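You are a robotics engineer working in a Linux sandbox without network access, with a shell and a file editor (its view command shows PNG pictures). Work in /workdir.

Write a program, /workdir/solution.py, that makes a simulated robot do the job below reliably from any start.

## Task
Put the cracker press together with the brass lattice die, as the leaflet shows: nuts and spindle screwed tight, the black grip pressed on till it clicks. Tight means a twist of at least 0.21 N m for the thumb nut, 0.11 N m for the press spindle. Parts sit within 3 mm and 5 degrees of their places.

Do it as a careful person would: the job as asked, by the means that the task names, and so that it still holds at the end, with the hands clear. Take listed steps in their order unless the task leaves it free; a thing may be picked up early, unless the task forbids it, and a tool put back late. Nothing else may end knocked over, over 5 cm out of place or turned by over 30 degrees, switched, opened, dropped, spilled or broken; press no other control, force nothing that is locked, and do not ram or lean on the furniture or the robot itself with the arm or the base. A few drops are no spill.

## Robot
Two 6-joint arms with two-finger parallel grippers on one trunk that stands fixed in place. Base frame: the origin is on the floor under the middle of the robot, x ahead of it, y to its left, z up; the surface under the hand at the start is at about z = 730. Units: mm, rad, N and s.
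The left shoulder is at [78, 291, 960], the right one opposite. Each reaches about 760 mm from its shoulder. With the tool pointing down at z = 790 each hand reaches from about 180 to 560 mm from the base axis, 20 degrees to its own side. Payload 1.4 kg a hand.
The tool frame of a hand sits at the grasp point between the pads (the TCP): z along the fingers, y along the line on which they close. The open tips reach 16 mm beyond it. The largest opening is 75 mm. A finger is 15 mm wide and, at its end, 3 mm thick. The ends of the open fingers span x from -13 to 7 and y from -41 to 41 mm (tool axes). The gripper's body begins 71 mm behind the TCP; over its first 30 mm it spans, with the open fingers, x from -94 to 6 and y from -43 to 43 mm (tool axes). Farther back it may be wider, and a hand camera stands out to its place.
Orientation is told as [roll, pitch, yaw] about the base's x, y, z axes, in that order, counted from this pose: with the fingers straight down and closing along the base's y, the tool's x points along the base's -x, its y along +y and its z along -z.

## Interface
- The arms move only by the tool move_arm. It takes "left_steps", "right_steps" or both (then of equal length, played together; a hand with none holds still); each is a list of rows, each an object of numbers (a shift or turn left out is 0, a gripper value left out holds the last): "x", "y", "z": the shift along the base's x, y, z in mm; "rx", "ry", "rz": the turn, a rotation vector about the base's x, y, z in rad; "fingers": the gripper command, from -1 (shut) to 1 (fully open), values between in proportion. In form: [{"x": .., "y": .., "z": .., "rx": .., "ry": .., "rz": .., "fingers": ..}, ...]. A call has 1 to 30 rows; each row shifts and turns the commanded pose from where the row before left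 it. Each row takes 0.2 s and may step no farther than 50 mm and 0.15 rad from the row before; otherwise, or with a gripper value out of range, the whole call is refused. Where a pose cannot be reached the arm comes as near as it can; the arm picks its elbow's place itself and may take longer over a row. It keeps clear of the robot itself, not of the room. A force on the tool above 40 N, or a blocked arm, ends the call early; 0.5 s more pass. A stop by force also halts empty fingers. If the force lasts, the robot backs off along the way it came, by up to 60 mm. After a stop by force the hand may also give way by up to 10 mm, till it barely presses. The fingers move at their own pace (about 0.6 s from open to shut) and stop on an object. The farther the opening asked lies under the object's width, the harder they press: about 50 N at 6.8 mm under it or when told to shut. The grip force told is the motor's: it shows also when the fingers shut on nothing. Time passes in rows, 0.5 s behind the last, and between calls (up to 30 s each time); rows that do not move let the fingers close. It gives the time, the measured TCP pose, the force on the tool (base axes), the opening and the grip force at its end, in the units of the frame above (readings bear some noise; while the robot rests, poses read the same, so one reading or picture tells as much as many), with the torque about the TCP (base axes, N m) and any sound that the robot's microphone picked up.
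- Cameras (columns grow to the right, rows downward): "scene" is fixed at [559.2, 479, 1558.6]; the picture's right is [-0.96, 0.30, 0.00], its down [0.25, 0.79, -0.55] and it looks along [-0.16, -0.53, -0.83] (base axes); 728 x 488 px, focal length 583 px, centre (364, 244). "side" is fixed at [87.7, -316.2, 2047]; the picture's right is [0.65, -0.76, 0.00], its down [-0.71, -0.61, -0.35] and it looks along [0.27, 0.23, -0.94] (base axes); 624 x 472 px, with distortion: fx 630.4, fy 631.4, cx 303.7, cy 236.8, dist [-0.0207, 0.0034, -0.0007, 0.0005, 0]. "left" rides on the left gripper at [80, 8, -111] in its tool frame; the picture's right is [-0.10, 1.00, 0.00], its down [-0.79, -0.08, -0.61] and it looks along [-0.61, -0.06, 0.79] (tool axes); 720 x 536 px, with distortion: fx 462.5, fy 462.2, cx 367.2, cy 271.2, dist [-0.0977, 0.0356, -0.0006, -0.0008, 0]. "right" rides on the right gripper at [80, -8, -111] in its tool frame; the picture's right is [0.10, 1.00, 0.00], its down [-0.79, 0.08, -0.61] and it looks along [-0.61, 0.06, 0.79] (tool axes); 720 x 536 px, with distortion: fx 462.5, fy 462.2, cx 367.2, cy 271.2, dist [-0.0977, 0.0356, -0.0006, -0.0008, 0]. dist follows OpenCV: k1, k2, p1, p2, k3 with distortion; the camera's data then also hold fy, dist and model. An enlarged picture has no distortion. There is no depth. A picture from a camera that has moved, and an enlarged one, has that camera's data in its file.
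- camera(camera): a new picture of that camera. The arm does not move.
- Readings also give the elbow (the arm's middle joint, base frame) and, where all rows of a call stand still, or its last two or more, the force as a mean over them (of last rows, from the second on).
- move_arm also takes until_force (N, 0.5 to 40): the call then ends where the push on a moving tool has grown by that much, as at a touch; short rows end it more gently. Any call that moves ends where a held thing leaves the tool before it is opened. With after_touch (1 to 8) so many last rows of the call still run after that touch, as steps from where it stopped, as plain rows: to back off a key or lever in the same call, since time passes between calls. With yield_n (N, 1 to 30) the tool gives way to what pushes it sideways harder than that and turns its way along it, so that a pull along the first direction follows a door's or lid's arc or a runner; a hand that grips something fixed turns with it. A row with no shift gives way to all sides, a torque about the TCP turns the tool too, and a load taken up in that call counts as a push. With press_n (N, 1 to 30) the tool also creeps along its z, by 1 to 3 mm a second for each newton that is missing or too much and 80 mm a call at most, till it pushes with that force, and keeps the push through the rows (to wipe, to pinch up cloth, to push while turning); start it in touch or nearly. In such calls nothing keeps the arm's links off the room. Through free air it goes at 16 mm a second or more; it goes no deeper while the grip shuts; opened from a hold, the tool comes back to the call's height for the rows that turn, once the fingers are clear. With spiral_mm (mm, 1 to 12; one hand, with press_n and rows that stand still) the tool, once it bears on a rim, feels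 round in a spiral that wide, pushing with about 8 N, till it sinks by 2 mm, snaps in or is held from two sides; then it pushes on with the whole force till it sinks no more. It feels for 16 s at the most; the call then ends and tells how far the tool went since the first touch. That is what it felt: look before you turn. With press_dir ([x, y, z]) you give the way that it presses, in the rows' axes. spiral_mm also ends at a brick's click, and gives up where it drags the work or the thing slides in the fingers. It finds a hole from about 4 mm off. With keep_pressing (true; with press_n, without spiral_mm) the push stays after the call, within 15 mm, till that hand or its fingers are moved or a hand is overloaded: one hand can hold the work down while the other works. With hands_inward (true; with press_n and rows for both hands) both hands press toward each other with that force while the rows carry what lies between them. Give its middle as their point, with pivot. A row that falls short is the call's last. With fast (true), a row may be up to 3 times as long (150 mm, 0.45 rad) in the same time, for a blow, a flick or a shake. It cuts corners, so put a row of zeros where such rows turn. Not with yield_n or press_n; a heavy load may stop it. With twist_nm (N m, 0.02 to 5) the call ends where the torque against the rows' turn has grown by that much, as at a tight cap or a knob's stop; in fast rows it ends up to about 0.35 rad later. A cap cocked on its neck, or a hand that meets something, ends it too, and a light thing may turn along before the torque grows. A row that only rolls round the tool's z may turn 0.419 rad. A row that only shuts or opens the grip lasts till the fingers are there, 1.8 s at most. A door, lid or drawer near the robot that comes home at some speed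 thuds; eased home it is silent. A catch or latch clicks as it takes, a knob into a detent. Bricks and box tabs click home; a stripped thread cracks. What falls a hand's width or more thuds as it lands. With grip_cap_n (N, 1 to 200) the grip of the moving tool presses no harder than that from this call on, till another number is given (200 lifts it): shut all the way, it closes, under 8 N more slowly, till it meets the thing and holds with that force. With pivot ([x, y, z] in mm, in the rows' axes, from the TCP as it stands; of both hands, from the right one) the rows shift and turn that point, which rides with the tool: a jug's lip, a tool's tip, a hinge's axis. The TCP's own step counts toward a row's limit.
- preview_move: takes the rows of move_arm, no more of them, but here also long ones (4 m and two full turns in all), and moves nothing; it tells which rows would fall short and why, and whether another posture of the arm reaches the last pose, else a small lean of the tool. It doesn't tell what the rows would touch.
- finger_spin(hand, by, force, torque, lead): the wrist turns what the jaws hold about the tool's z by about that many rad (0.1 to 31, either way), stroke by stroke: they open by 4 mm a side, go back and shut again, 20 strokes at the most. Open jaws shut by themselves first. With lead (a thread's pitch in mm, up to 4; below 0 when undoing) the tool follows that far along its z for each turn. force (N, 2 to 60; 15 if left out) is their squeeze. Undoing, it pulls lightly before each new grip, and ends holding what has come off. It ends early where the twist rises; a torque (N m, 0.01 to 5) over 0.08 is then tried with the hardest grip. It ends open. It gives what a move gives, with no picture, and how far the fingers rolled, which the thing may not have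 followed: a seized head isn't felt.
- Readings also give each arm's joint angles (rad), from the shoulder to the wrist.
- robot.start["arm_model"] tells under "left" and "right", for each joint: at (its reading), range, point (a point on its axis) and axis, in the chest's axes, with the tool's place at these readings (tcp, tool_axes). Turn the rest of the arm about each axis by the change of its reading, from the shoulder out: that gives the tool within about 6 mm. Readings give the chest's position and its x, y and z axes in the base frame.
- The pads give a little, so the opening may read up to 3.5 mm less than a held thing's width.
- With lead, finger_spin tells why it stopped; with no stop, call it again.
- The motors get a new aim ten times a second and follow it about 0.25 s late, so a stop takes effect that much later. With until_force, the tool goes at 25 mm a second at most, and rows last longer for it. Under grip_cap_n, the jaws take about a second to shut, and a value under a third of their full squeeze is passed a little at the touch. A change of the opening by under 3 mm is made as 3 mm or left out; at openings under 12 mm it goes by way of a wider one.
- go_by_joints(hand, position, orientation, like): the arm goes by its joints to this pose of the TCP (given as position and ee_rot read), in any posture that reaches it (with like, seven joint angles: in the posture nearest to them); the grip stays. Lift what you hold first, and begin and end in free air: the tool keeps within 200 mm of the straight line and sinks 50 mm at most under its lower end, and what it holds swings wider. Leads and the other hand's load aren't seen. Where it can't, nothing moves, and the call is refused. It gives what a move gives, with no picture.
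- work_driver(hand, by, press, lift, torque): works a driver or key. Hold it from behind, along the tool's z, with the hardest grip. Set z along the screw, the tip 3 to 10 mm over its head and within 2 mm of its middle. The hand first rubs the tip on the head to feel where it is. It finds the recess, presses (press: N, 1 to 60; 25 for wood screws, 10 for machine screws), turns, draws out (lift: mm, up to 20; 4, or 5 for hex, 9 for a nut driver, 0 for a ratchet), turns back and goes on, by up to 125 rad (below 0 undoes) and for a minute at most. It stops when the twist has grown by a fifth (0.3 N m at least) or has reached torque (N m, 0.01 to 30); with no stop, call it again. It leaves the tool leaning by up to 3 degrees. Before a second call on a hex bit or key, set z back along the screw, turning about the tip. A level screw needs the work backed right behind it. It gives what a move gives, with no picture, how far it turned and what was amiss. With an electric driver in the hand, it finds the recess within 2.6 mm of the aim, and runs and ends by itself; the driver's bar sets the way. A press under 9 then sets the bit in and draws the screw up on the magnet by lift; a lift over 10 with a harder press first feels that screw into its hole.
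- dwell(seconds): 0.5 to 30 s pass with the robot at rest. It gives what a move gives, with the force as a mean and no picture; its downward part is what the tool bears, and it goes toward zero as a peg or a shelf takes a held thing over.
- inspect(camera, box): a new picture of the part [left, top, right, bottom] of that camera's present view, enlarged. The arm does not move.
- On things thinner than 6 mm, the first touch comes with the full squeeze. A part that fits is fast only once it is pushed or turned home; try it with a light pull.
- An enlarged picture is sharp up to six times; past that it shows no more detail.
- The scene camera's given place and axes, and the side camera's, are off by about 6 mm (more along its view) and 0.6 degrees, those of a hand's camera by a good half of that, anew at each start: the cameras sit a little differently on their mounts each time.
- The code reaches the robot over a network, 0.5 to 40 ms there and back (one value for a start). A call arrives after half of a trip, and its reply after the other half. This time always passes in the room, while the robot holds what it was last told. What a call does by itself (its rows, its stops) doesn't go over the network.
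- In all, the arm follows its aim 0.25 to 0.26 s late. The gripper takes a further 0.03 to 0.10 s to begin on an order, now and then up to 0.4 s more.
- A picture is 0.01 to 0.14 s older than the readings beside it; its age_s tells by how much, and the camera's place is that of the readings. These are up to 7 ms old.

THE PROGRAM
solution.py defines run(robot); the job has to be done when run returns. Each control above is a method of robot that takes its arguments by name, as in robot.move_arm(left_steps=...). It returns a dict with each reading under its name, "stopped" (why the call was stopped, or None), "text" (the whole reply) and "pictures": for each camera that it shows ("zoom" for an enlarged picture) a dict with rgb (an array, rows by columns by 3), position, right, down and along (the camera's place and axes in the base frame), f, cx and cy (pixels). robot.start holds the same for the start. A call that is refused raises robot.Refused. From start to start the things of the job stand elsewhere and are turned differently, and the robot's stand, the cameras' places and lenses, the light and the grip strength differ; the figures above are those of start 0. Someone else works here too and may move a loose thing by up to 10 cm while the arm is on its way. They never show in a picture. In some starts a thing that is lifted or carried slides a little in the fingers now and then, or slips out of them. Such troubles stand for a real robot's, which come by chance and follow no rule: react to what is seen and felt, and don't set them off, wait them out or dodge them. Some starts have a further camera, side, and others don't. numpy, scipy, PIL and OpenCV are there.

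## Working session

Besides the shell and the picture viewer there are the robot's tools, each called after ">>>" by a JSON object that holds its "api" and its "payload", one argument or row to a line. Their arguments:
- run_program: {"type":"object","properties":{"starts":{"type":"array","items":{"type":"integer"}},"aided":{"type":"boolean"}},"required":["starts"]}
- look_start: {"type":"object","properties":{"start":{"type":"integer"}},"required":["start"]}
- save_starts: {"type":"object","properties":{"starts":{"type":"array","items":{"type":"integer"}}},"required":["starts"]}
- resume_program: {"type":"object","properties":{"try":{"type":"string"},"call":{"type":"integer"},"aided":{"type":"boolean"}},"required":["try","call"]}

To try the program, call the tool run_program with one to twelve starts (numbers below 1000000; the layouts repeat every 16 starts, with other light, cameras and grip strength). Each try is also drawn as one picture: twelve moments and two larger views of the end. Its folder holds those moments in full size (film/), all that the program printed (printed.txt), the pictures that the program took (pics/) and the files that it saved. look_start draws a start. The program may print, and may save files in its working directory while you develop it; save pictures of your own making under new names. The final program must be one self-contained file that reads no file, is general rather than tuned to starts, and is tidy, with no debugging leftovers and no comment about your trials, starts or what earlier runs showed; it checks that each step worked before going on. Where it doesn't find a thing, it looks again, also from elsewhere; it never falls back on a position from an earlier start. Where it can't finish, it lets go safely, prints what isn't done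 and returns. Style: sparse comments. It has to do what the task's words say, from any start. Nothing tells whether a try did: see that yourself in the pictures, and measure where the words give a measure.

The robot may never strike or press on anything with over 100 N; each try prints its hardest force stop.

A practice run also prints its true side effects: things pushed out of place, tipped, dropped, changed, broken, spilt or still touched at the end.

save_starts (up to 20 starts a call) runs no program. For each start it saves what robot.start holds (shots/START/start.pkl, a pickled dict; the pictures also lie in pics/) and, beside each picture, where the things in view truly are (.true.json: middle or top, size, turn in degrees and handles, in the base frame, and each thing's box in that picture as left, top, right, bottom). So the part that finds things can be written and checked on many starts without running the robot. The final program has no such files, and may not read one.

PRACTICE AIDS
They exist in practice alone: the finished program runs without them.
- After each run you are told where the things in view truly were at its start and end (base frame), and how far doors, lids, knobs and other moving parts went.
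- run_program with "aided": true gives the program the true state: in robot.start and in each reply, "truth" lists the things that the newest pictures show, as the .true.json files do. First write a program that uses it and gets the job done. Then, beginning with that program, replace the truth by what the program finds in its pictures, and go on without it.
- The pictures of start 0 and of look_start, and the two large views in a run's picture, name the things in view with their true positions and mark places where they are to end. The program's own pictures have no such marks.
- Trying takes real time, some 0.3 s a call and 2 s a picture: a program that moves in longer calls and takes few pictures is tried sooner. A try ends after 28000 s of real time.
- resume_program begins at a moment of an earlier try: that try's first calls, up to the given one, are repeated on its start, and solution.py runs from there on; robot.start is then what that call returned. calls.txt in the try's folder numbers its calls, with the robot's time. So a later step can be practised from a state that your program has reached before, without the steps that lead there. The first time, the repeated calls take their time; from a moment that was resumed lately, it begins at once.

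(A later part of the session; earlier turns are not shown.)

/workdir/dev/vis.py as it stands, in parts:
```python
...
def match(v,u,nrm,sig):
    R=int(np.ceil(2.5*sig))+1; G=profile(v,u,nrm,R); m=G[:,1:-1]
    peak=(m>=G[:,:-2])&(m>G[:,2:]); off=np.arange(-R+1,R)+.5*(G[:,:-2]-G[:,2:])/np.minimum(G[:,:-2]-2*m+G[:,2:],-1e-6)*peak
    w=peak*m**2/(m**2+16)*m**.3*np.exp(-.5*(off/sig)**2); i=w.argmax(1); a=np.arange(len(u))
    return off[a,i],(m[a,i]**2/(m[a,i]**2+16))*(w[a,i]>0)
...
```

View /workdir/tmp/a.png

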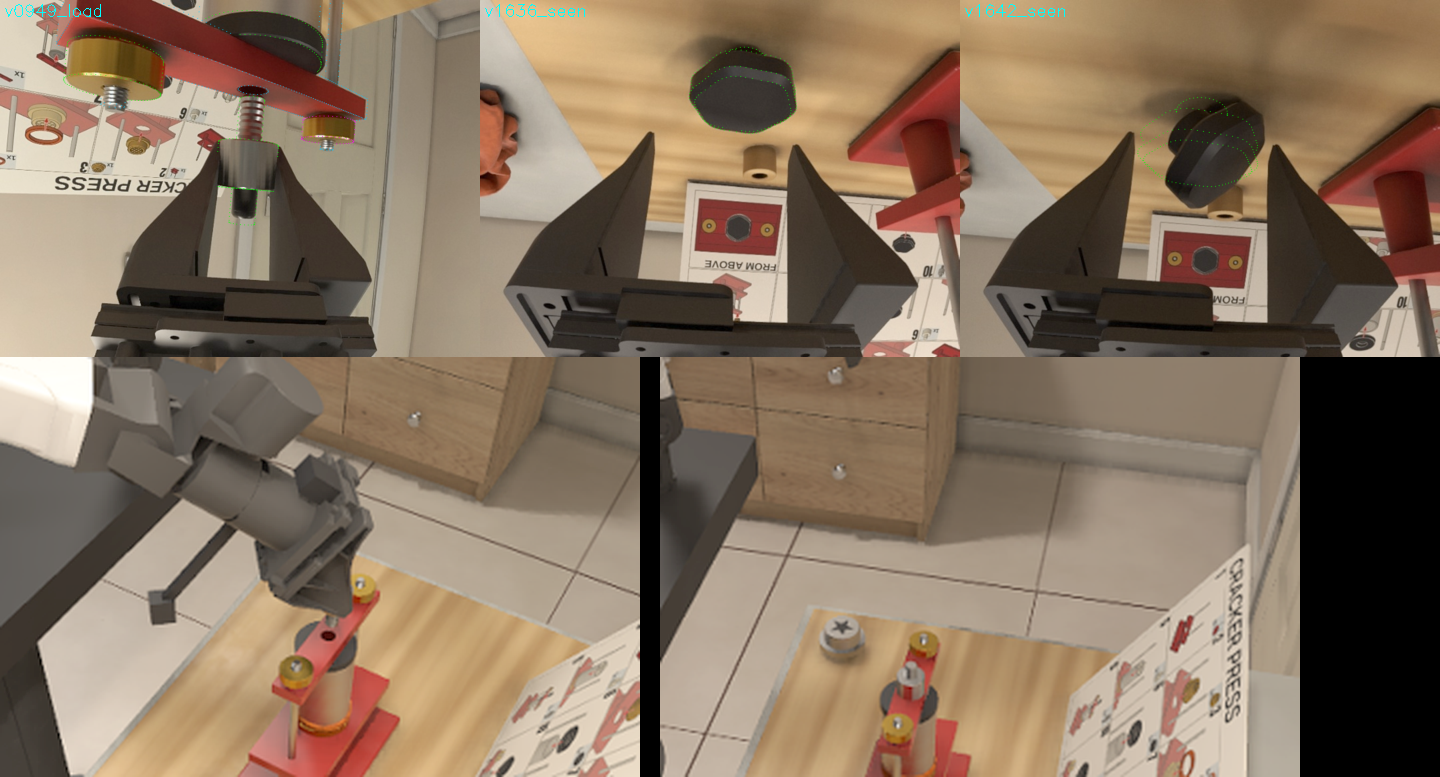

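```bash
cd /workdir; cat > tmp/st.py <<'E'
import sys,re,glob,collections,numpy as np
near=collections.defaultdict(list); ins=collections.defaultdict(list); far=collections.defaultdict(list)
for f in sorted(sum((glob.glob(f'/workdir/runs/{p}_start*/log.txt') for p in sys.argv[1:]),[])):
    n=0; k=None; errs=[]
    def flush():
        global errs
        if errs: ins[k].append(errs)
        errs=[]
    for l in open(f):
        if l.startswith('plan'): flush(); n=0
        m=re.match(r'  seen (\D+) ([\d.]+)',l)
        if m: k=m[1]; (near if n%2 else far)[k].append(float(m[2])); n+=1
        if l.startswith('    err'): errs.append(float(l.split('[')[1].split(']')[0].split()[2]))
    flush()
for k in near:
    print(k,len(near[k]),'far',sorted(far[k])[:3],'near',sorted(near[k])[:4],'| circles',[[round(z) for z in e] for e in ins[k] if len(e)>2])
E
python3 tmp/st.py 038 039 042 | cut -c1-420; sed -n '/def strain/,/^def spun/p' src/d_cell.py
```

```text
lattice die 22 far [0.1, 0.51, 0.54] near [0.58, 0.6, 0.61, 0.62] | circles [[8, 0, 0]]
sealing ring 22 far [0.12, 0.64, 0.64] near [0.59, 0.6, 0.6, 0.61] | circles [[17, 10, 1], [16, 9, 1]]
barrel 21 far [0.54, 0.55, 0.58] near [0.51, 0.52, 0.54, 0.57] | circles [[10, 0, 0], [10, 1, 1]]
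piston 21 far [0.08, 0.68, 0.69] near [0.65, 0.66, 0.67, 0.68] | circles [[70, 70, 61, 22], [63, 24, 19], [70, 62, 19]]
collar 21 far [0.51, 0.53, 0.54] near [0.55, 0.57, 0.57, 0.58] | circles [[6, 0, 0], [6, 0, 0], [5, 0, -2], [5, -1, -1], [6, 0, -1], [5, 0, 0], [6, 0, 0], [5, -1, -1]]
spindle 22 far [0.06, 0.26, 0.35] near [0.24, 0.36, 0.4, 0.46] | circles [[6, 2, 2], [6, 7, 6, 2, 1], [5, -1, -1], [23, 24, 23, 23, 23, 23, 23, 23], [23, 23, 22, 11, 11], [23, 11, 12], [24, 24, 24, 24, 24, 24, 24, 24]]
yoke 21 far [0.05, 0.74, 0.76] near [0.74, 0.78, 0.8, 0.81] | circles [[29, 28, -2], [33, 30, 34, 31, 34, 30, 35, 29, 1], [33, 28, 0], [39, 32, 39, 32, 41, 29, 13, 12, 12, 12], [27, 14, 1], [18, 11, 0], [29, 4, -1], [31, 24, 3, -1]]
thumb nut 35 far [0.05, 0.06, 0.42] near [0.47, 0.48, 0.54, 0.55] | circles [[20, 20, 20, 20, 20, 16, 9], [20, 14, 8], [20, 13, 9], [20, 20, 19, 15, 8], [20, 13, 8], [20, 13, 7], [19, 15, 9], [19, 15, 8], [13, 11, 7], [19, 13, 8], [20, 7, 7], [20, 13, 7], [20, 7, 7], [20, 14, 9], [20, 12, 9], [20, 12, 7], [20, 13, 10], [20, 14, 6], [20, 8, 7], [20, 12, 9], [20, 12, 7], [20, 14, 9], [20, 14, 8], [19, 13, 10], [19, 15,
grip 8 far [0.51, 0.56, 0.62] near [0.08, 0.63, 0.63, 0.67] | circles [[13, 13, 12, 7, 0], [12, 4, -1], [12, 4, 0], [13, 6, 0], [12, 6, 0], [12, 5, 0]]
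    def strain(self, arm, tool, rise, play):
        """How awkward it is to work between this pose and one higher by rise; inf when out of reach."""
        cost = 0
        for z in (-3, rise):
            T = arm.relaxed(shift(z=z) @ tool, play) if play else shift(z=z) @ tool
            q = arm.joints_for(T)
            if slack(q) < 0.02:
                return np.inf
            cost += (10 + 3000 * play) * T[2, 1] ** 2 + 0.1 / (slack(q) + 0.05) + 3 * max(0.75 - q[2], 0)
            cost += 0.25 * q[5] ** 2 + 0.5 * (q[4] - pi / 2) ** 2
        return cost

    def options(self, arm, tools, rise, play=0):
        rated = ((self.strain(arm, T, rise, play), T) for T in tools)
        return sorted((r for r in rated if r[0] < np.inf), key=lambda r: r[0])

    def easiest(self, arm, options, rise, gap, skip, bound=np.inf):
        """The best of some rated tool poses once the room around them is counted too."""
        best = bound, None
        for cost, tool in options:
            if cost >= best[0]:
                break
            worst = cost
            for z in np.linspace(0, rise, 4):
                room = self.room(arm, shift(z=z) @ tool, gap, skip=skip, enough=12, alone=True)
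                worst = max(worst, cost + 12 / (room + 1) - 12 / 13 if room > 0 else np.inf)
                if worst >= best[0]:
                    break
            else:
                best = worst, tool
        return best

    def plan(self, thing, seat):
        """The easiest way to take a thing and set it at the seat in one grasp: cost, arm, and both tool poses."""
        kind, ways, on_stand = thing.kind, [], seat[2, 3] > BOARD + 50
        seat, rise = (shift(z=kind.drop) @ seat, kind.entry + 20 - kind.drop) if on_stand else (seat, 35)
        for arm, tilt in itertools.product(self.arms, rad(np.arange(-130, 131, 5))):
            take = self.options(arm, grasps(kind, tilt, thing.T), kind.hover)
            put = take and self.options(arm, grasps(kind, tilt, seat), rise, kind.play * on_stand)
            if put:
                ways.append((min(2 * (tilt - kind.tilt) ** 2, 3), arm, take, put))
        best = np.inf, None, None, None
        for base, arm, take, put in sorted(ways, key=lambda w: w[0] + w[2][0][0] + w[3][0][0]):
            a, first = self.easiest(arm, take, kind.hover, kind.width + 10, [thing], best[0] - base - put[0][0])
            if first is not None:
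                b, last = self.easiest(arm, put, rise, kind.width + 3, [thing], best[0] - base - a)
                if last is not None:
                    best = base + a + b, arm, first, last
        return best


def grasps(kind, tilt, T):
    """Tool poses that hold a part at T with the tool tilted so far from its axis."""
    return spun(kind, T, shift(z=kind.pad) @ pose(aim(0, tilt)) @ shift(z=-kind.depth))


def spun(kind, T, hold):
```

```bash
cd /workdir && wc -l src/*.py && cat build.py && cat src/a_geo.py src/b_parts.py
```

```text
  429 src/a_geo.py
  109 src/b_parts.py
  321 src/c_arm.py
  236 src/d_cell.py
  386 src/e_find.py
  250 src/f_hand.py
  326 src/g_job.py
 2057 total
import glob,sys
def text(files): return "\n\n".join(open(f).read().strip("\n")+"\n" for f in files)
src=sorted(glob.glob('/workdir/src/[a-z]_*.py'))
open('/workdir/dev/core.py','w').write(text(src))
if len(sys.argv)>1 and sys.argv[1]=='final': open('/workdir/solution.py','w').write(__import__('re').sub(r'\n\n\n+( +)',r'\n\n\1',''.join(l for l in text(src).splitlines(True) if '# DEV' not in l)))
elif len(sys.argv)>1: open('/workdir/solution.py','w').write("import sys\nsys.path.insert(0,'/workdir/dev')\n"+open(sys.argv[1]).read())
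import copy  # DEV
import itertools
from collections import Counter
from contextlib import suppress
from functools import cached_property, lru_cache, partial
from math import acos, atan2, cos, hypot, pi, sin

import cv2
import numpy as np
from numpy.linalg import inv, norm
from scipy.spatial import ConvexHull
from scipy.spatial.transform import Rotation

# ---------------------------------------------------------------- poses

DOWN = np.diag([-1.0, 1.0, -1.0])
UP = np.array([0.0, 0.0, 1.0])
rad = np.radians


def P(*a):  # DEV
    import dbg  # DEV
    dbg.P(*a)  # DEV


def dd(A, B):  # DEV
    return np.r_[diff(A, B)[:3], np.degrees(diff(A, B)[3:])]  # DEV


def turn(v):
    return cv2.Rodrigues(np.asarray(v, float))[0]


def rotvec(R):
    return Rotation.from_matrix(R).as_rotvec()


def pose(R=None, p=(0, 0, 0)):
    T = np.eye(4)
    if R is not None:
        T[:3, :3] = R
    T[:3, 3] = p
    return T


def shift(x=0.0, y=0.0, z=0.0):
    return pose(None, (x, y, z))


def spin(angle):
    return pose(turn(angle * UP))


def tip(angle):
    return pose(turn([0, angle, 0]))


def apply(T, X):
    return np.asarray(X, float) @ T[:3, :3].T + T[:3, 3]


def nudge(T, d):
    return pose(turn(d[3:]) @ T[:3, :3], T[:3, 3] + d[:3])


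def diff(A, B):
    return np.r_[A[:3, 3] - B[:3, 3], rotvec(A[:3, :3] @ B[:3, :3].T)]


def squared(T):
    u, _, v = np.linalg.svd(T[:3, :3])
    return pose(u @ v, T[:3, 3])


def between(a, b):
    """The smallest rotation that takes direction a to direction b."""
    w = np.cross(a, b)
    return turn(w / (norm(w) + 1e-12) * np.arctan2(norm(w), np.dot(a, b)))


def aim(heading, tilt):
    """Tool axes: fingers closing level, tilted from straight down toward the heading."""
    return turn(heading * UP) @ turn([0, -tilt, 0]) @ DOWN


def lean(T):
    return np.arccos(np.clip(T[2, 2], -1, 1))


def wrap(a, period=2 * np.pi):
    return (a + period / 2) % period - period / 2


def spread(*sigmas):
    return np.diag(np.square(np.array(sigmas, float)))


# ---------------------------------------------------------------- shapes


class Solid:
    """A convex body (cylinder about z, or polytope) with bores along z, and the edges it shows."""

    def __init__(self, points, lines=(), circle=None, holes=(), opaque=True):
        self.points = np.array(points, float)
        self.lines, self.circle, self.holes, self.opaque = list(lines), circle, holes, opaque
        self.z = self.points[:, 2].min(), self.points[:, 2].max()
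        self.centre = self.points.mean(0)
        self.radius = norm(self.points - self.centre, axis=1).max() + 2
        if circle:
            self.planes = np.array([[0, 0, -1, self.z[0]], [0, 0, 1, -self.z[1]]])
        elif opaque:
            self.planes = np.unique(ConvexHull(self.points).equations.round(5), axis=0)

    def blocks(self, P, D, far, skin):
        along = D @ self.planes[:, :3].T
        t = -(P @ self.planes[:, :3].T + self.planes[:, 3] + skin) / np.where(abs(along) < 1e-9, 1e-9, along)
        a = np.maximum(np.where(along <= -1e-9, t, 0).max(1), 0)
        b = np.minimum(np.where(along > -1e-9, t, 1e9).min(1), far)
        if self.circle:
            lo, hi = tube_span(P, D, *self.circle[:2], self.circle[2] - skin)
            a, b = np.maximum(a, lo), np.minimum(b, hi)
        hit = b > a
        for x, y, r in self.holes:
            lo, hi = tube_span(P, D, x, y, r + skin)
            hit &= (lo > a) | (hi < b)
        return hit

    def skin(self, spacing):
        """Points all over the surface."""
        out = []
        for a, b, c in self.points[ConvexHull(self.points).simplices]:
            n = int(max(norm(a - b), norm(b - c), norm(c - a)) / spacing * 1.5) + 1
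            i, j = np.triu_indices(n + 1)
            out.append(a + np.outer(i / n, b - a) + np.outer((n - j) / n, c - a))
        out = np.vstack([self.points, *out])
        return out[np.unique(np.round(out / spacing), axis=0, return_index=True)[1]]

    def distance(self, P):
        d = (self.planes[:, :3] @ P.T + self.planes[:, 3:]).max(0)
        if self.circle:
            e = np.hypot(P[:, 0] - self.circle[0], P[:, 1] - self.circle[1]) - self.circle[2]
            d = np.where((d > 0) & (e > 0), np.hypot(d, e), np.maximum(d, e))
        for x, y, r in self.holes:
            d = np.maximum(d, r - np.hypot(P[:, 0] - x, P[:, 1] - y))
        return d


def tube_span(P, D, x, y, r):
    o = P[:, :2] - (x, y)
    a, b = (D[:, :2] ** 2).sum(1) + 1e-12, (o * D[:, :2]).sum(1)
    q = b * b - a * ((o * o).sum(1) - r * r)
    w = np.sqrt(np.maximum(q, 0))
    return np.where(q > 0, (-b - w) / a, 1e9), np.where(q > 0, (-b + w) / a, -1e9)


def ring_points(r, z, n, x=0.0, y=0.0, phase=0.0):
    t = phase + np.arange(n) * 2 * np.pi / n
    return np.c_[x + r * np.cos(t), y + r * np.sin(t), np.full(n, z)]


def disc(r, z0, z1, bore=0.0, x=0.0, y=0.0):
    points = np.vstack([ring_points(r, z, 16, x, y) for z in (z0, z1)])
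    return Solid(points, circle=(x, y, r), holes=[(x, y, bore)] if bore else [])


def prism(corners, z0, z1, holes=()):
    low, top = ([(*c[:2], z) for c in corners] for z in (z0, z1))
    lines = [(f[i - 1], f[i]) for f in (low, top) for i in range(len(f))] + list(zip(low, top))
    return Solid(low + top, lines, holes=holes)


def slab(hx, hy, z0, z1, holes=(), x=0.0, y=0.0):
    return prism([(x + hx, y + hy), (x - hx, y + hy), (x - hx, y - hy), (x + hx, y - hy)], z0, z1, holes)


def blank(solid):
    """A body that hides others but whose own edges are too soft to go by."""
    solid.lines = []
    return solid


def wire(points):
    return Solid(points, zip(points[:-1], points[1:]), opaque=False)


def outline(shape, eye, density):
    """Points and tangents on the edges that a shape may show to the eye."""
    P, D, lines = [], [], []
    for s in shape:
        lines += s.lines
        if s.circle:
            x, y, r = s.circle
            mid, half = atan2(eye[1] - y, eye[0] - x), acos(r / max(r, hypot(eye[0] - x, eye[1] - y)))
            lines += [[(x + r * cos(t), y + r * sin(t), z) for z in s.z] for t in (mid - half, mid + half)]
        for (x, y, r), z in itertools.product([*s.holes, s.circle] if s.circle else s.holes, s.z):
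            n = max(12, int(2 * pi * r * density))
            P.append(ring_points(r, z, n, x, y))
            D.append(ring_points(1, 0, n, phase=pi / 2))
    a, b = np.array(lines, float).transpose(1, 0, 2)
    length = norm(b - a, axis=1)
    n = np.maximum(1, (length * density).astype(int))
    i = np.repeat(np.arange(len(n)), n)
    t = (np.arange(len(i)) - (np.cumsum(n) - n)[i] + 0.5) / n[i]
    return np.vstack([*P, a[i] + t[:, None] * (b - a)[i]]), np.vstack([*D, (b - a)[i] / length[i, None]])


def hidden(shape, T, X, eye, skin):
    P = (X - T[:3, 3]) @ T[:3, :3]
    D = (eye - X) @ T[:3, :3]
    far = norm(D, axis=1)
    D /= far[:, None]
    out = np.zeros(len(P), bool)
    for s in shape:
        if s.opaque and (((s.centre - P) ** 2).sum(1) - np.einsum("ij,ij->i", s.centre - P, D) ** 2 < s.radius ** 2).any():
            out |= s.blocks(P, D, far, skin)
    return out


def finger_edges(gap):
    outer = [(7, 3.9, 11), (7, 5.2, 4), (7, 6.5, -4), (7, 10.4, -18.3), (7, 15.2, -30), (7, 19.4, -40.3)]
    inner = [(3, 0, 16), (-3, 0, 16), (-5.6, 0, 14.4), (-19.7, 0, -0.2), (-32.8, 0.6, -15.2)]
    return [wire([(x, s * (gap / 2 + y), z) for x, y, z in line]) for s in (1, -1) for line in (outer, inner)]


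@lru_cache(maxsize=None)
def hand_shape(gap):
    tip = [(x, y, z) for z, t, xs in ((16, 3.3, (5, -4)), (11, 4, (7, -9)), (-5, 6.7, (7, -24))) for x in xs for y in (0, t)]
    mid = [(x, y, z) for z, t, xs in ((-5, 6.7, (7, -24)), (-42, 20.5, (7, -59))) for x in xs for y in (0, t)]
    root = [(x, y, z) for z, t, xs in ((-42, 20.5, (7, -59)), (-55, 25, (7, -94)), (-68, 25, (7, -94))) for x in xs
            for y in (0, t if x > -70 else 16)]
    fingers = [Solid([(x, s * (gap / 2 + y), z) for x, y, z in piece]) for piece in (tip, mid, root) for s in (1, -1)]
    return fingers + [slab(50, 43, -88, -60, x=-44), disc(30, -180, -88, x=-44)]


@lru_cache(maxsize=None)
def hand_cloud(gap):
    solids = hand_shape(gap) + [slab(16, 24, -130, -96, x=82), slab(35, 12, -125, -105, x=35), slab(60, 32, -215, -130, x=-72)]
    return np.vstack([s.skin(4 if s.z[1] > -50 else 7 if s.z[1] > -90 else 10) for s in solids])


# ---------------------------------------------------------------- pictures


class View:
    def __init__(self, picture, T=None):
        self.rgb = picture["rgb"]
        self.h, self.w = self.rgb.shape[:2]
        axes = np.array([picture[k] for k in ("right", "down", "along")]).T
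        self.T = squared(pose(axes, picture["position"])) if T is None else T
        self.f = np.array([picture["f"], picture.get("fy", picture["f"])])
        self.c = np.array([picture["cx"], picture["cy"]]) - 0.5
        self.dist = np.array(picture.get("dist", np.zeros(5)), float)
        self.covers = []

    @cached_property
    def tone(self):
        return (50 * cv2.GaussianBlur(16 * np.sqrt(self.rgb.astype(np.float32) + 8), (0, 0), 0.7)).astype(np.int16)

    @property
    def eye(self):
        return self.T[:3, 3]

    def pixel(self, X):
        C = (np.asarray(X) - self.eye) @ self.T[:3, :3]
        x, y = (np.clip(C[..., i] / np.maximum(C[..., 2], 1), -1.5, 1.5) for i in (0, 1))
        k1, k2, p1, p2, k3 = self.dist
        r = x * x + y * y
        g = 1 + r * (k1 + r * (k2 + r * k3))
        return np.stack([x * g + 2 * p1 * x * y + p2 * (r + 2 * x * x),
                         y * g + p1 * (r + 2 * y * y) + 2 * p2 * x * y], -1) * self.f + self.c

    def ray(self, uv):
        K = np.array([[self.f[0], 0, self.c[0]], [0, self.f[1], self.c[1]], [0, 0, 1]])
        n = cv2.undistortPoints(np.asarray(uv, float).reshape(-1, 1, 2), K, self.dist).reshape(-1, 2)
        return np.c_[n, np.ones(len(n))] @ self.T[:3, :3].T

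    def on_level(self, uv, z):
        d = self.ray(uv)
        return self.eye + d * ((z - self.eye[2]) / d[:, 2])[:, None]

    def inside(self, uv, margin=3):
        return (uv > margin).all(-1) & (uv < (self.w - 1 - margin, self.h - 1 - margin)).all(-1)

    def showing(self, mask):
        """The same view with a mask in place of the picture."""
        v = copy.copy(self)
        v.__dict__.pop("grain", None)
        v.tone = (2500 * cv2.GaussianBlur(mask.astype(np.float32), (0, 0), 1)).astype(np.int16)[..., None].repeat(3, 2)
        return v

    def lean(self):  # DEV
        v = copy.copy(self)  # DEV
        [v.__dict__.pop(k, None) for k in ("grain", "tone", "flow", "busy", "tints")]  # DEV
        return v  # DEV

    def paint(self, shape, T, scale=1.0):
        mask = np.zeros((int(self.h * scale), int(self.w * scale)), np.uint8)
        for s in shape:
            if s.opaque:
                uv = np.round(self.pixel(apply(T, s.points)) * scale * 8).astype(np.int32)
                cv2.fillConvexPoly(mask, cv2.convexHull(uv), 1, 8, 3)
        return mask

    def covered(self):
        mask = np.zeros((self.h, self.w), np.uint8)
        for shape, T in self.covers:
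            mask |= self.paint(shape, T)
        return cv2.dilate(mask, np.ones((5, 5)))

    @cached_property
    def grain(self):
        """Edge strength and direction (as a doubled angle) at each pixel."""
        gx, gy = (cv2.Sobel(self.tone, cv2.CV_32F, *order) / 400 for order in ((1, 0), (0, 1)))
        a, b, c = (np.einsum("ijk,ijk->ij", u, v) for u, v in ((gx, gx), (gy, gy), (gx, gy)))
        return np.dstack([a - b, 2 * c]) / (a + b + 12)[..., None]

    def red(self):
        r, g, b = cv2.split(cv2.GaussianBlur(self.rgb.astype(np.float32), (0, 0), 1) + 4)
        return (r > 2.1 * g) & (b > 0.7 * g)


def packed(image):
    return np.clip(np.round(50 * image), -127, 127).astype(np.int8)


def sample(image, uv):
    """An image's values at some pixels; images of whole numbers hold fiftieths."""
    grid = np.asarray(uv, np.float32).reshape(-1, uv.shape[-2], 2)
    method = cv2.INTER_NEAREST if image.dtype == np.int8 else cv2.INTER_LINEAR
    out = cv2.remap(image, grid, None, method, borderMode=cv2.BORDER_REPLICATE).reshape(uv.shape[:-1] + image.shape[2:])
    return out if image.dtype == np.float32 else out * np.float32(0.02)


def bare_edges(view, shape, T, step):
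    """Edge points that the shape itself does not hide: in space, in the picture, and their normals there."""
    eye = apply(inv(T), view.eye)
    P, D = outline(shape, eye, min(2.0, view.f[0] / norm(eye) / step))
    X = apply(T, P)
    ok = ~hidden(shape, T, X, view.eye, 0.15)
    uv = view.pixel(X[ok])
    t = view.pixel(X[ok] + 0.1 * D[ok] @ T[:3, :3].T) - uv
    return X[ok], uv, t[:, ::-1] * (-1, 1) / (norm(t, axis=1)[:, None] + 1e-12)


def visible_edges(view, shape, T, others=(), step=4.0):
    X, uv, normal = bare_edges(view, shape, T, step)
    ok = view.inside(uv) & (norm(X - view.eye, axis=1) > 70)
    for other, at in [*others, *view.covers]:
        ok[ok] = ~hidden(other, at, X[ok], view.eye, -0.7)
    return X[ok], uv[ok], normal[ok]


def nearest_edges(view, uv, normal, sigma):
    """For each point: how far along its normal the likeliest picture edge lies, and how clear it is."""
    reach = int(np.ceil(2.5 * sigma)) + 1
    grid = uv[:, None] + np.arange(-reach - 1, reach + 2)[None, :, None] * normal[:, None]
    side = np.c_[normal[:, 1], -normal[:, 0]][:, None]
    line = sum(sample(view.tone, grid + a * side) for a in (-1.2, 0, 1.2)) / 3
    G = norm(line[:, 2:] - line[:, :-2], axis=2) / 2
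    left, mid, right = G[:, :-2], G[:, 1:-1], G[:, 2:]
    peak = (mid >= left) & (mid > right)
    off = np.arange(1 - reach, reach) + peak * 0.5 * (left - right) / np.minimum(left - 2 * mid + right, -1e-6)
    clear = peak * mid ** 2 / (mid ** 2 + 16)
    pick = np.arange(len(uv)), (clear * mid ** 0.3 * np.exp(-0.5 * (off / sigma) ** 2)).argmax(1)
    return off[pick], clear[pick]


def pixel_jacobian(view, X, origin):
    G = np.stack([(view.pixel(X + 0.05 * e) - view.pixel(X)) / 0.05 for e in np.eye(3)], 2)
    return np.concatenate([G, np.cross((X - origin)[:, None], G)], 2)


def edge_jacobian(view, X, normal, origin):
    return (pixel_jacobian(view, X, origin) * normal[..., None]).sum(1)


def fit(views, shape, T, cov, sigmas=(4, 3, 2, 1.5, 1, 1), others=(), mean=None):
    """Pull a shape's pose onto the pictures' edges. Gives pose, share of edges found, covariance."""
    mean = T if mean is None else mean
    prior = inv(cov)
    score, H = 0.0, np.zeros((6, 6))
    for sigma in sigmas:
        rows = []
        for v in views:
            X, uv, normal = visible_edges(v, shape, T, others)
            if len(X) >= 6:
                rows.append((edge_jacobian(v, X, normal, T[:3, 3]), *nearest_edges(v, uv, normal, sigma)))
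        if not rows:
            return T, 0.0, cov
        A, off, clear = (np.concatenate(c) for c in zip(*rows))
        d, pull = np.zeros(6), prior @ diff(T, mean)
        for _ in range(5):
            w = clear / (1 + ((off - A @ d) / (0.6 * sigma)) ** 2) ** 2 / (2 * sigma ** 2)
            H = (A * w[:, None]).T @ A
            d = np.linalg.solve(H + prior, A.T @ (w * off) - pull)
        T = nudge(T, d)
        score = float(np.sum(clear * (abs(off - A @ d) < 1)) / (len(off) + 8))
    return T, score, inv(H + prior)


def locate(view, shape, T, cov, others=(), tries=4):
    """Like fit, but searches all poses that the covariance allows."""
    X, uv, normal = visible_edges(view, shape, T, others)
    if len(X) < 12:
        return T, 0.0, cov
    X, uv, normal = (a[::len(X) // 160 + 1] for a in (X, uv, normal))
    J, root = pixel_jacobian(view, X, T[:3, 3]), np.linalg.cholesky(cov)
    _, sizes, axes = np.linalg.svd((J @ root).reshape(-1, 6) / np.sqrt(len(X)), full_matrices=False)
    step = 2.5
    while np.prod(2 * np.floor(3 * sizes / step) + 1) > 12000:
        step *= 1.15
    steps = [np.arange(-n, n + 1) * step for n in np.floor(3 * sizes / step)]
    grid = np.stack(np.meshgrid(*steps), -1).reshape(-1, 6)
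    grid = grid[norm(grid / sizes, axis=1) < 3.4]
    moves = (grid / sizes) @ axes @ root.T
    field = sample(cv2.GaussianBlur(view.grain, (0, 0), 0.55 * step), uv + np.einsum("nij,mj->mni", J, moves))
    merit = np.einsum("mni,ni->m", field, doubled(normal)) * np.exp(-0.02 * ((grid / sizes) ** 2).sum(1))
    sigmas = [*np.geomspace(step, 1, int(3.5 * np.log(step)) + 2), 1]
    found, least = [], 0.7 * merit.max()
    while len(found) < tries and merit.max() >= least and np.isfinite(merit.max()) or not found:
        i = merit.argmax()
        found.append(fit([view], shape, nudge(T, moves[i]), cov, sigmas, others, T))
        merit[norm(grid - grid[i], axis=1) < 1.8 * step] = -np.inf
    return max(found, key=lambda f: f[1] - 0.003 * diff(f[0], T) @ np.linalg.solve(cov, diff(f[0], T)))


def doubled(normal):
    return np.stack([normal[..., 0] ** 2 - normal[..., 1] ** 2, 2 * normal[..., 0] * normal[..., 1]], -1)
# ---------------------------------------------------------------- the press

PAD = np.array([0.0, 0.0, 13.0])
ROD, ROD_TOP = 60.0, 209.5

STAND = [blank(slab(55, 85, 0, 14)), slab(37.9, 77.8, 60.5, 72, [(0, 0, 20.2)]),
         *[disc(12.5, 13, 62, y=y) for y in (ROD, -ROD)], *[disc(3.7, 72, 208.4, y=y) for y in (ROD, -ROD)]]
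YOKED = STAND + [slab(15, 76, 177, 189, [(0, ROD, 4.75), (0, -ROD, 4.75), (0, 0, 6.8)])]


class Kind:
    """A part: its shape (upright, foot at z = 0), its looks, how it is gripped and where it belongs on the stand."""

    width = pad = seat = entry = weight = drop = sides = lies = pitch = play = 0
    squeeze, depth, tilt, marks, ends, least = 200, PAD[2], rad(25), [], [], 0.52

    def __init__(self, name, shape, **facts):
        self.name, self.shape, self.plain = name, shape, self
        self.__dict__.update(facts)
        self.cloud = np.vstack([s.skin(5) for s in shape if s.opaque])
        self.low, self.high = self.cloud.min(0), self.cloud.max(0)
        self.height, self.middle = self.high[2], (self.low + self.high) / 2
        self.size = max(self.high - self.low)
        self.hover = min(self.height - self.pad, 20) + 25

    def held_at(self, pad, width):
        """The same part, gripped elsewhere."""
        other = object.__new__(Kind)
        vars(other).update(vars(self), pad=pad, width=width)
        return other

    def distance(self, P):
        return np.min([s.distance(P) for s in self.shape if s.opaque], axis=0)

    @cached_property
    def core(self):
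        P = np.mgrid[tuple(slice(a + 1.5, b, 2.5) for a, b in zip(self.low, self.high))].reshape(3, -1).T
        P = P[self.distance(P) < -1.2]
        return P[::len(P) // 150 + 1]

    def __reduce__(self):  # DEV
        return next(k for k, v in globals().items() if v is self.plain)  # DEV


def die_shape():
    return [disc(19.5, 0, 8), disc(29, 8, 16), disc(22.4, 16, 32), disc(21.3, 32, 34.2)]


def lobes(r, z):
    points = ring_points(r, z, 36)
    points[:, :2] *= 1 + 0.04 * np.cos(np.arange(36) * pi / 3)[:, None]
    return wire([*points, points[0]])


def streaks(r, z0, z1, n):
    return [wire(ends) for ends in zip(ring_points(r, z0, n), ring_points(r, z1, n))]


def ridges(r, levels):
    return [wire([*ring_points(r, z, 8), (r, 0, z)]) for z in levels]


# Tints: logarithms of brightness, red over green and green over blue, against the board's.
BRASS, STEEL, BLACK = (-0.45, 0.12, 0.62), (-0.15, -0.13, -0.26), (-0.92, -0.15, -0.3)

DIE = Kind("lattice die", die_shape(), tint=BRASS, width=44.6, pad=24, seat=64, entry=8, weight=3.3)
STAR = Kind("star die", die_shape(), tint=STEEL)
RING = Kind("sealing ring", [disc(29, 0, 8, 23.2)], tint=(-0.45, 0.55, 0.3), width=58, pad=6.2, seat=80, entry=18, squeeze=4)
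BARREL = Kind("barrel", [disc(27, 0, 80, 23)], tint=(-0.45, 0.02, 0.0), width=54, pad=60, seat=88, entry=10, weight=3.0)
PISTON = Kind("piston", [disc(22, 0, 26), disc(9, 26, 50)], tint=(0.05, -0.14, -0.25),
              width=18, pad=44, seat=98, entry=70, weight=0.7, drop=21)
COLLAR = Kind("collar", [disc(22.3, 0, 6, 12), disc(29, 6, 15, 12)], tint=BLACK, width=58, pad=11.5, seat=162, entry=6, weight=0.8)
YOKE = Kind("yoke", [slab(76, 15, 0, 12, [(ROD, 0, 4.75), (-ROD, 0, 4.75), (0, 0, 6.8)])], tint=(-0.9, 0.8, -0.24),
            width=30, pad=6.5, seat=177, entry=32.5, weight=4.0, sides=2, play=0.13)
NUT = Kind("thumb nut", [disc(9, 0, 3, 4.2), disc(14.8, 3, 14, 4.2)], tint=BRASS, least=0.34,
           width=29.4, pad=8.5, seat=189, entry=20.5, weight=0.7, drop=7.3, pitch=1.25,
           turn_at=13.5, turn_depth=2, turn_tilts=rad([72, 80, 65]))
SPINDLE = Kind("spindle", [disc(5.9, 0, 21), disc(14, 21, 42), disc(6, 42, 58)], tint=STEEL, lies=pi / 2, least=0.3,
               marks=streaks(14, 22, 41, 14) + streaks(6, 44, 57, 7) + ridges(6.4, range(2, 19, 3)),
               width=28, pad=31.5, seat=168, entry=21, weight=1.2, depth=8, tilt=rad(65), drop=9.3, pitch=1.75,
               turn_at=38, turn_depth=6, turn_tilts=rad([57, 50, 65, 42]), ends=[(9, 12), (51, 12)])
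GRIP = Kind("grip", [disc(12.7, 0, 16), blank(prism(ring_points(26.5, 0, 12), 16.7, 26.4)),
                     blank(prism(ring_points(23, 0, 12), 26, 29.4)), lobes(27.2, 16.7), lobes(27.2, 26.4), lobes(24.3, 29.5)],
            tint=BLACK, least=0.5, width=54, pad=21.5, seat=212, entry=14, weight=0.5)
SOCKET = Kind("socket", [disc(14.2, 0, 22, 6.6)], tint=(-0.4, 0.08, 0.1))
FRAME = Kind("press stand", STAND)
LEAFLET = Kind("leaflet", [Solid([(x, y, z) for x, z in ((148, 0), (330, 270), (360, 270), (360, 0)) for y in (-218, 218)])])
PARTS = [BARREL, RING, PISTON, COLLAR, DIE, STAR, GRIP, YOKE, SOCKET, NUT, NUT, SPINDLE]


class Thing:
    def __init__(self, kind, T, merit=1.0):
        self.kind, self.T, self.merit, self.examined = kind, T, merit, False

    @property
    def middle(self):
        return apply(self.T, self.kind.middle)

    def clearance(self, P, enough):
        """The least distance to the points, which are given as rows x, y, z."""
        reach = abs(self.T[:3, :3]) @ (self.kind.high - self.kind.middle) + enough
        for i, mid in zip((2, 1, 0), self.middle[::-1]):
            P = P[:, abs(P[i] - mid) < reach[i]]
            if not P.size:
                return enough
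        return self.kind.distance((P.T - self.T[:3, 3]) @ self.T[:3, :3]).min()

    def overlaps(self, other):
        return other.clearance(apply(self.T, self.kind.cloud).T, 0) < -3.5
```

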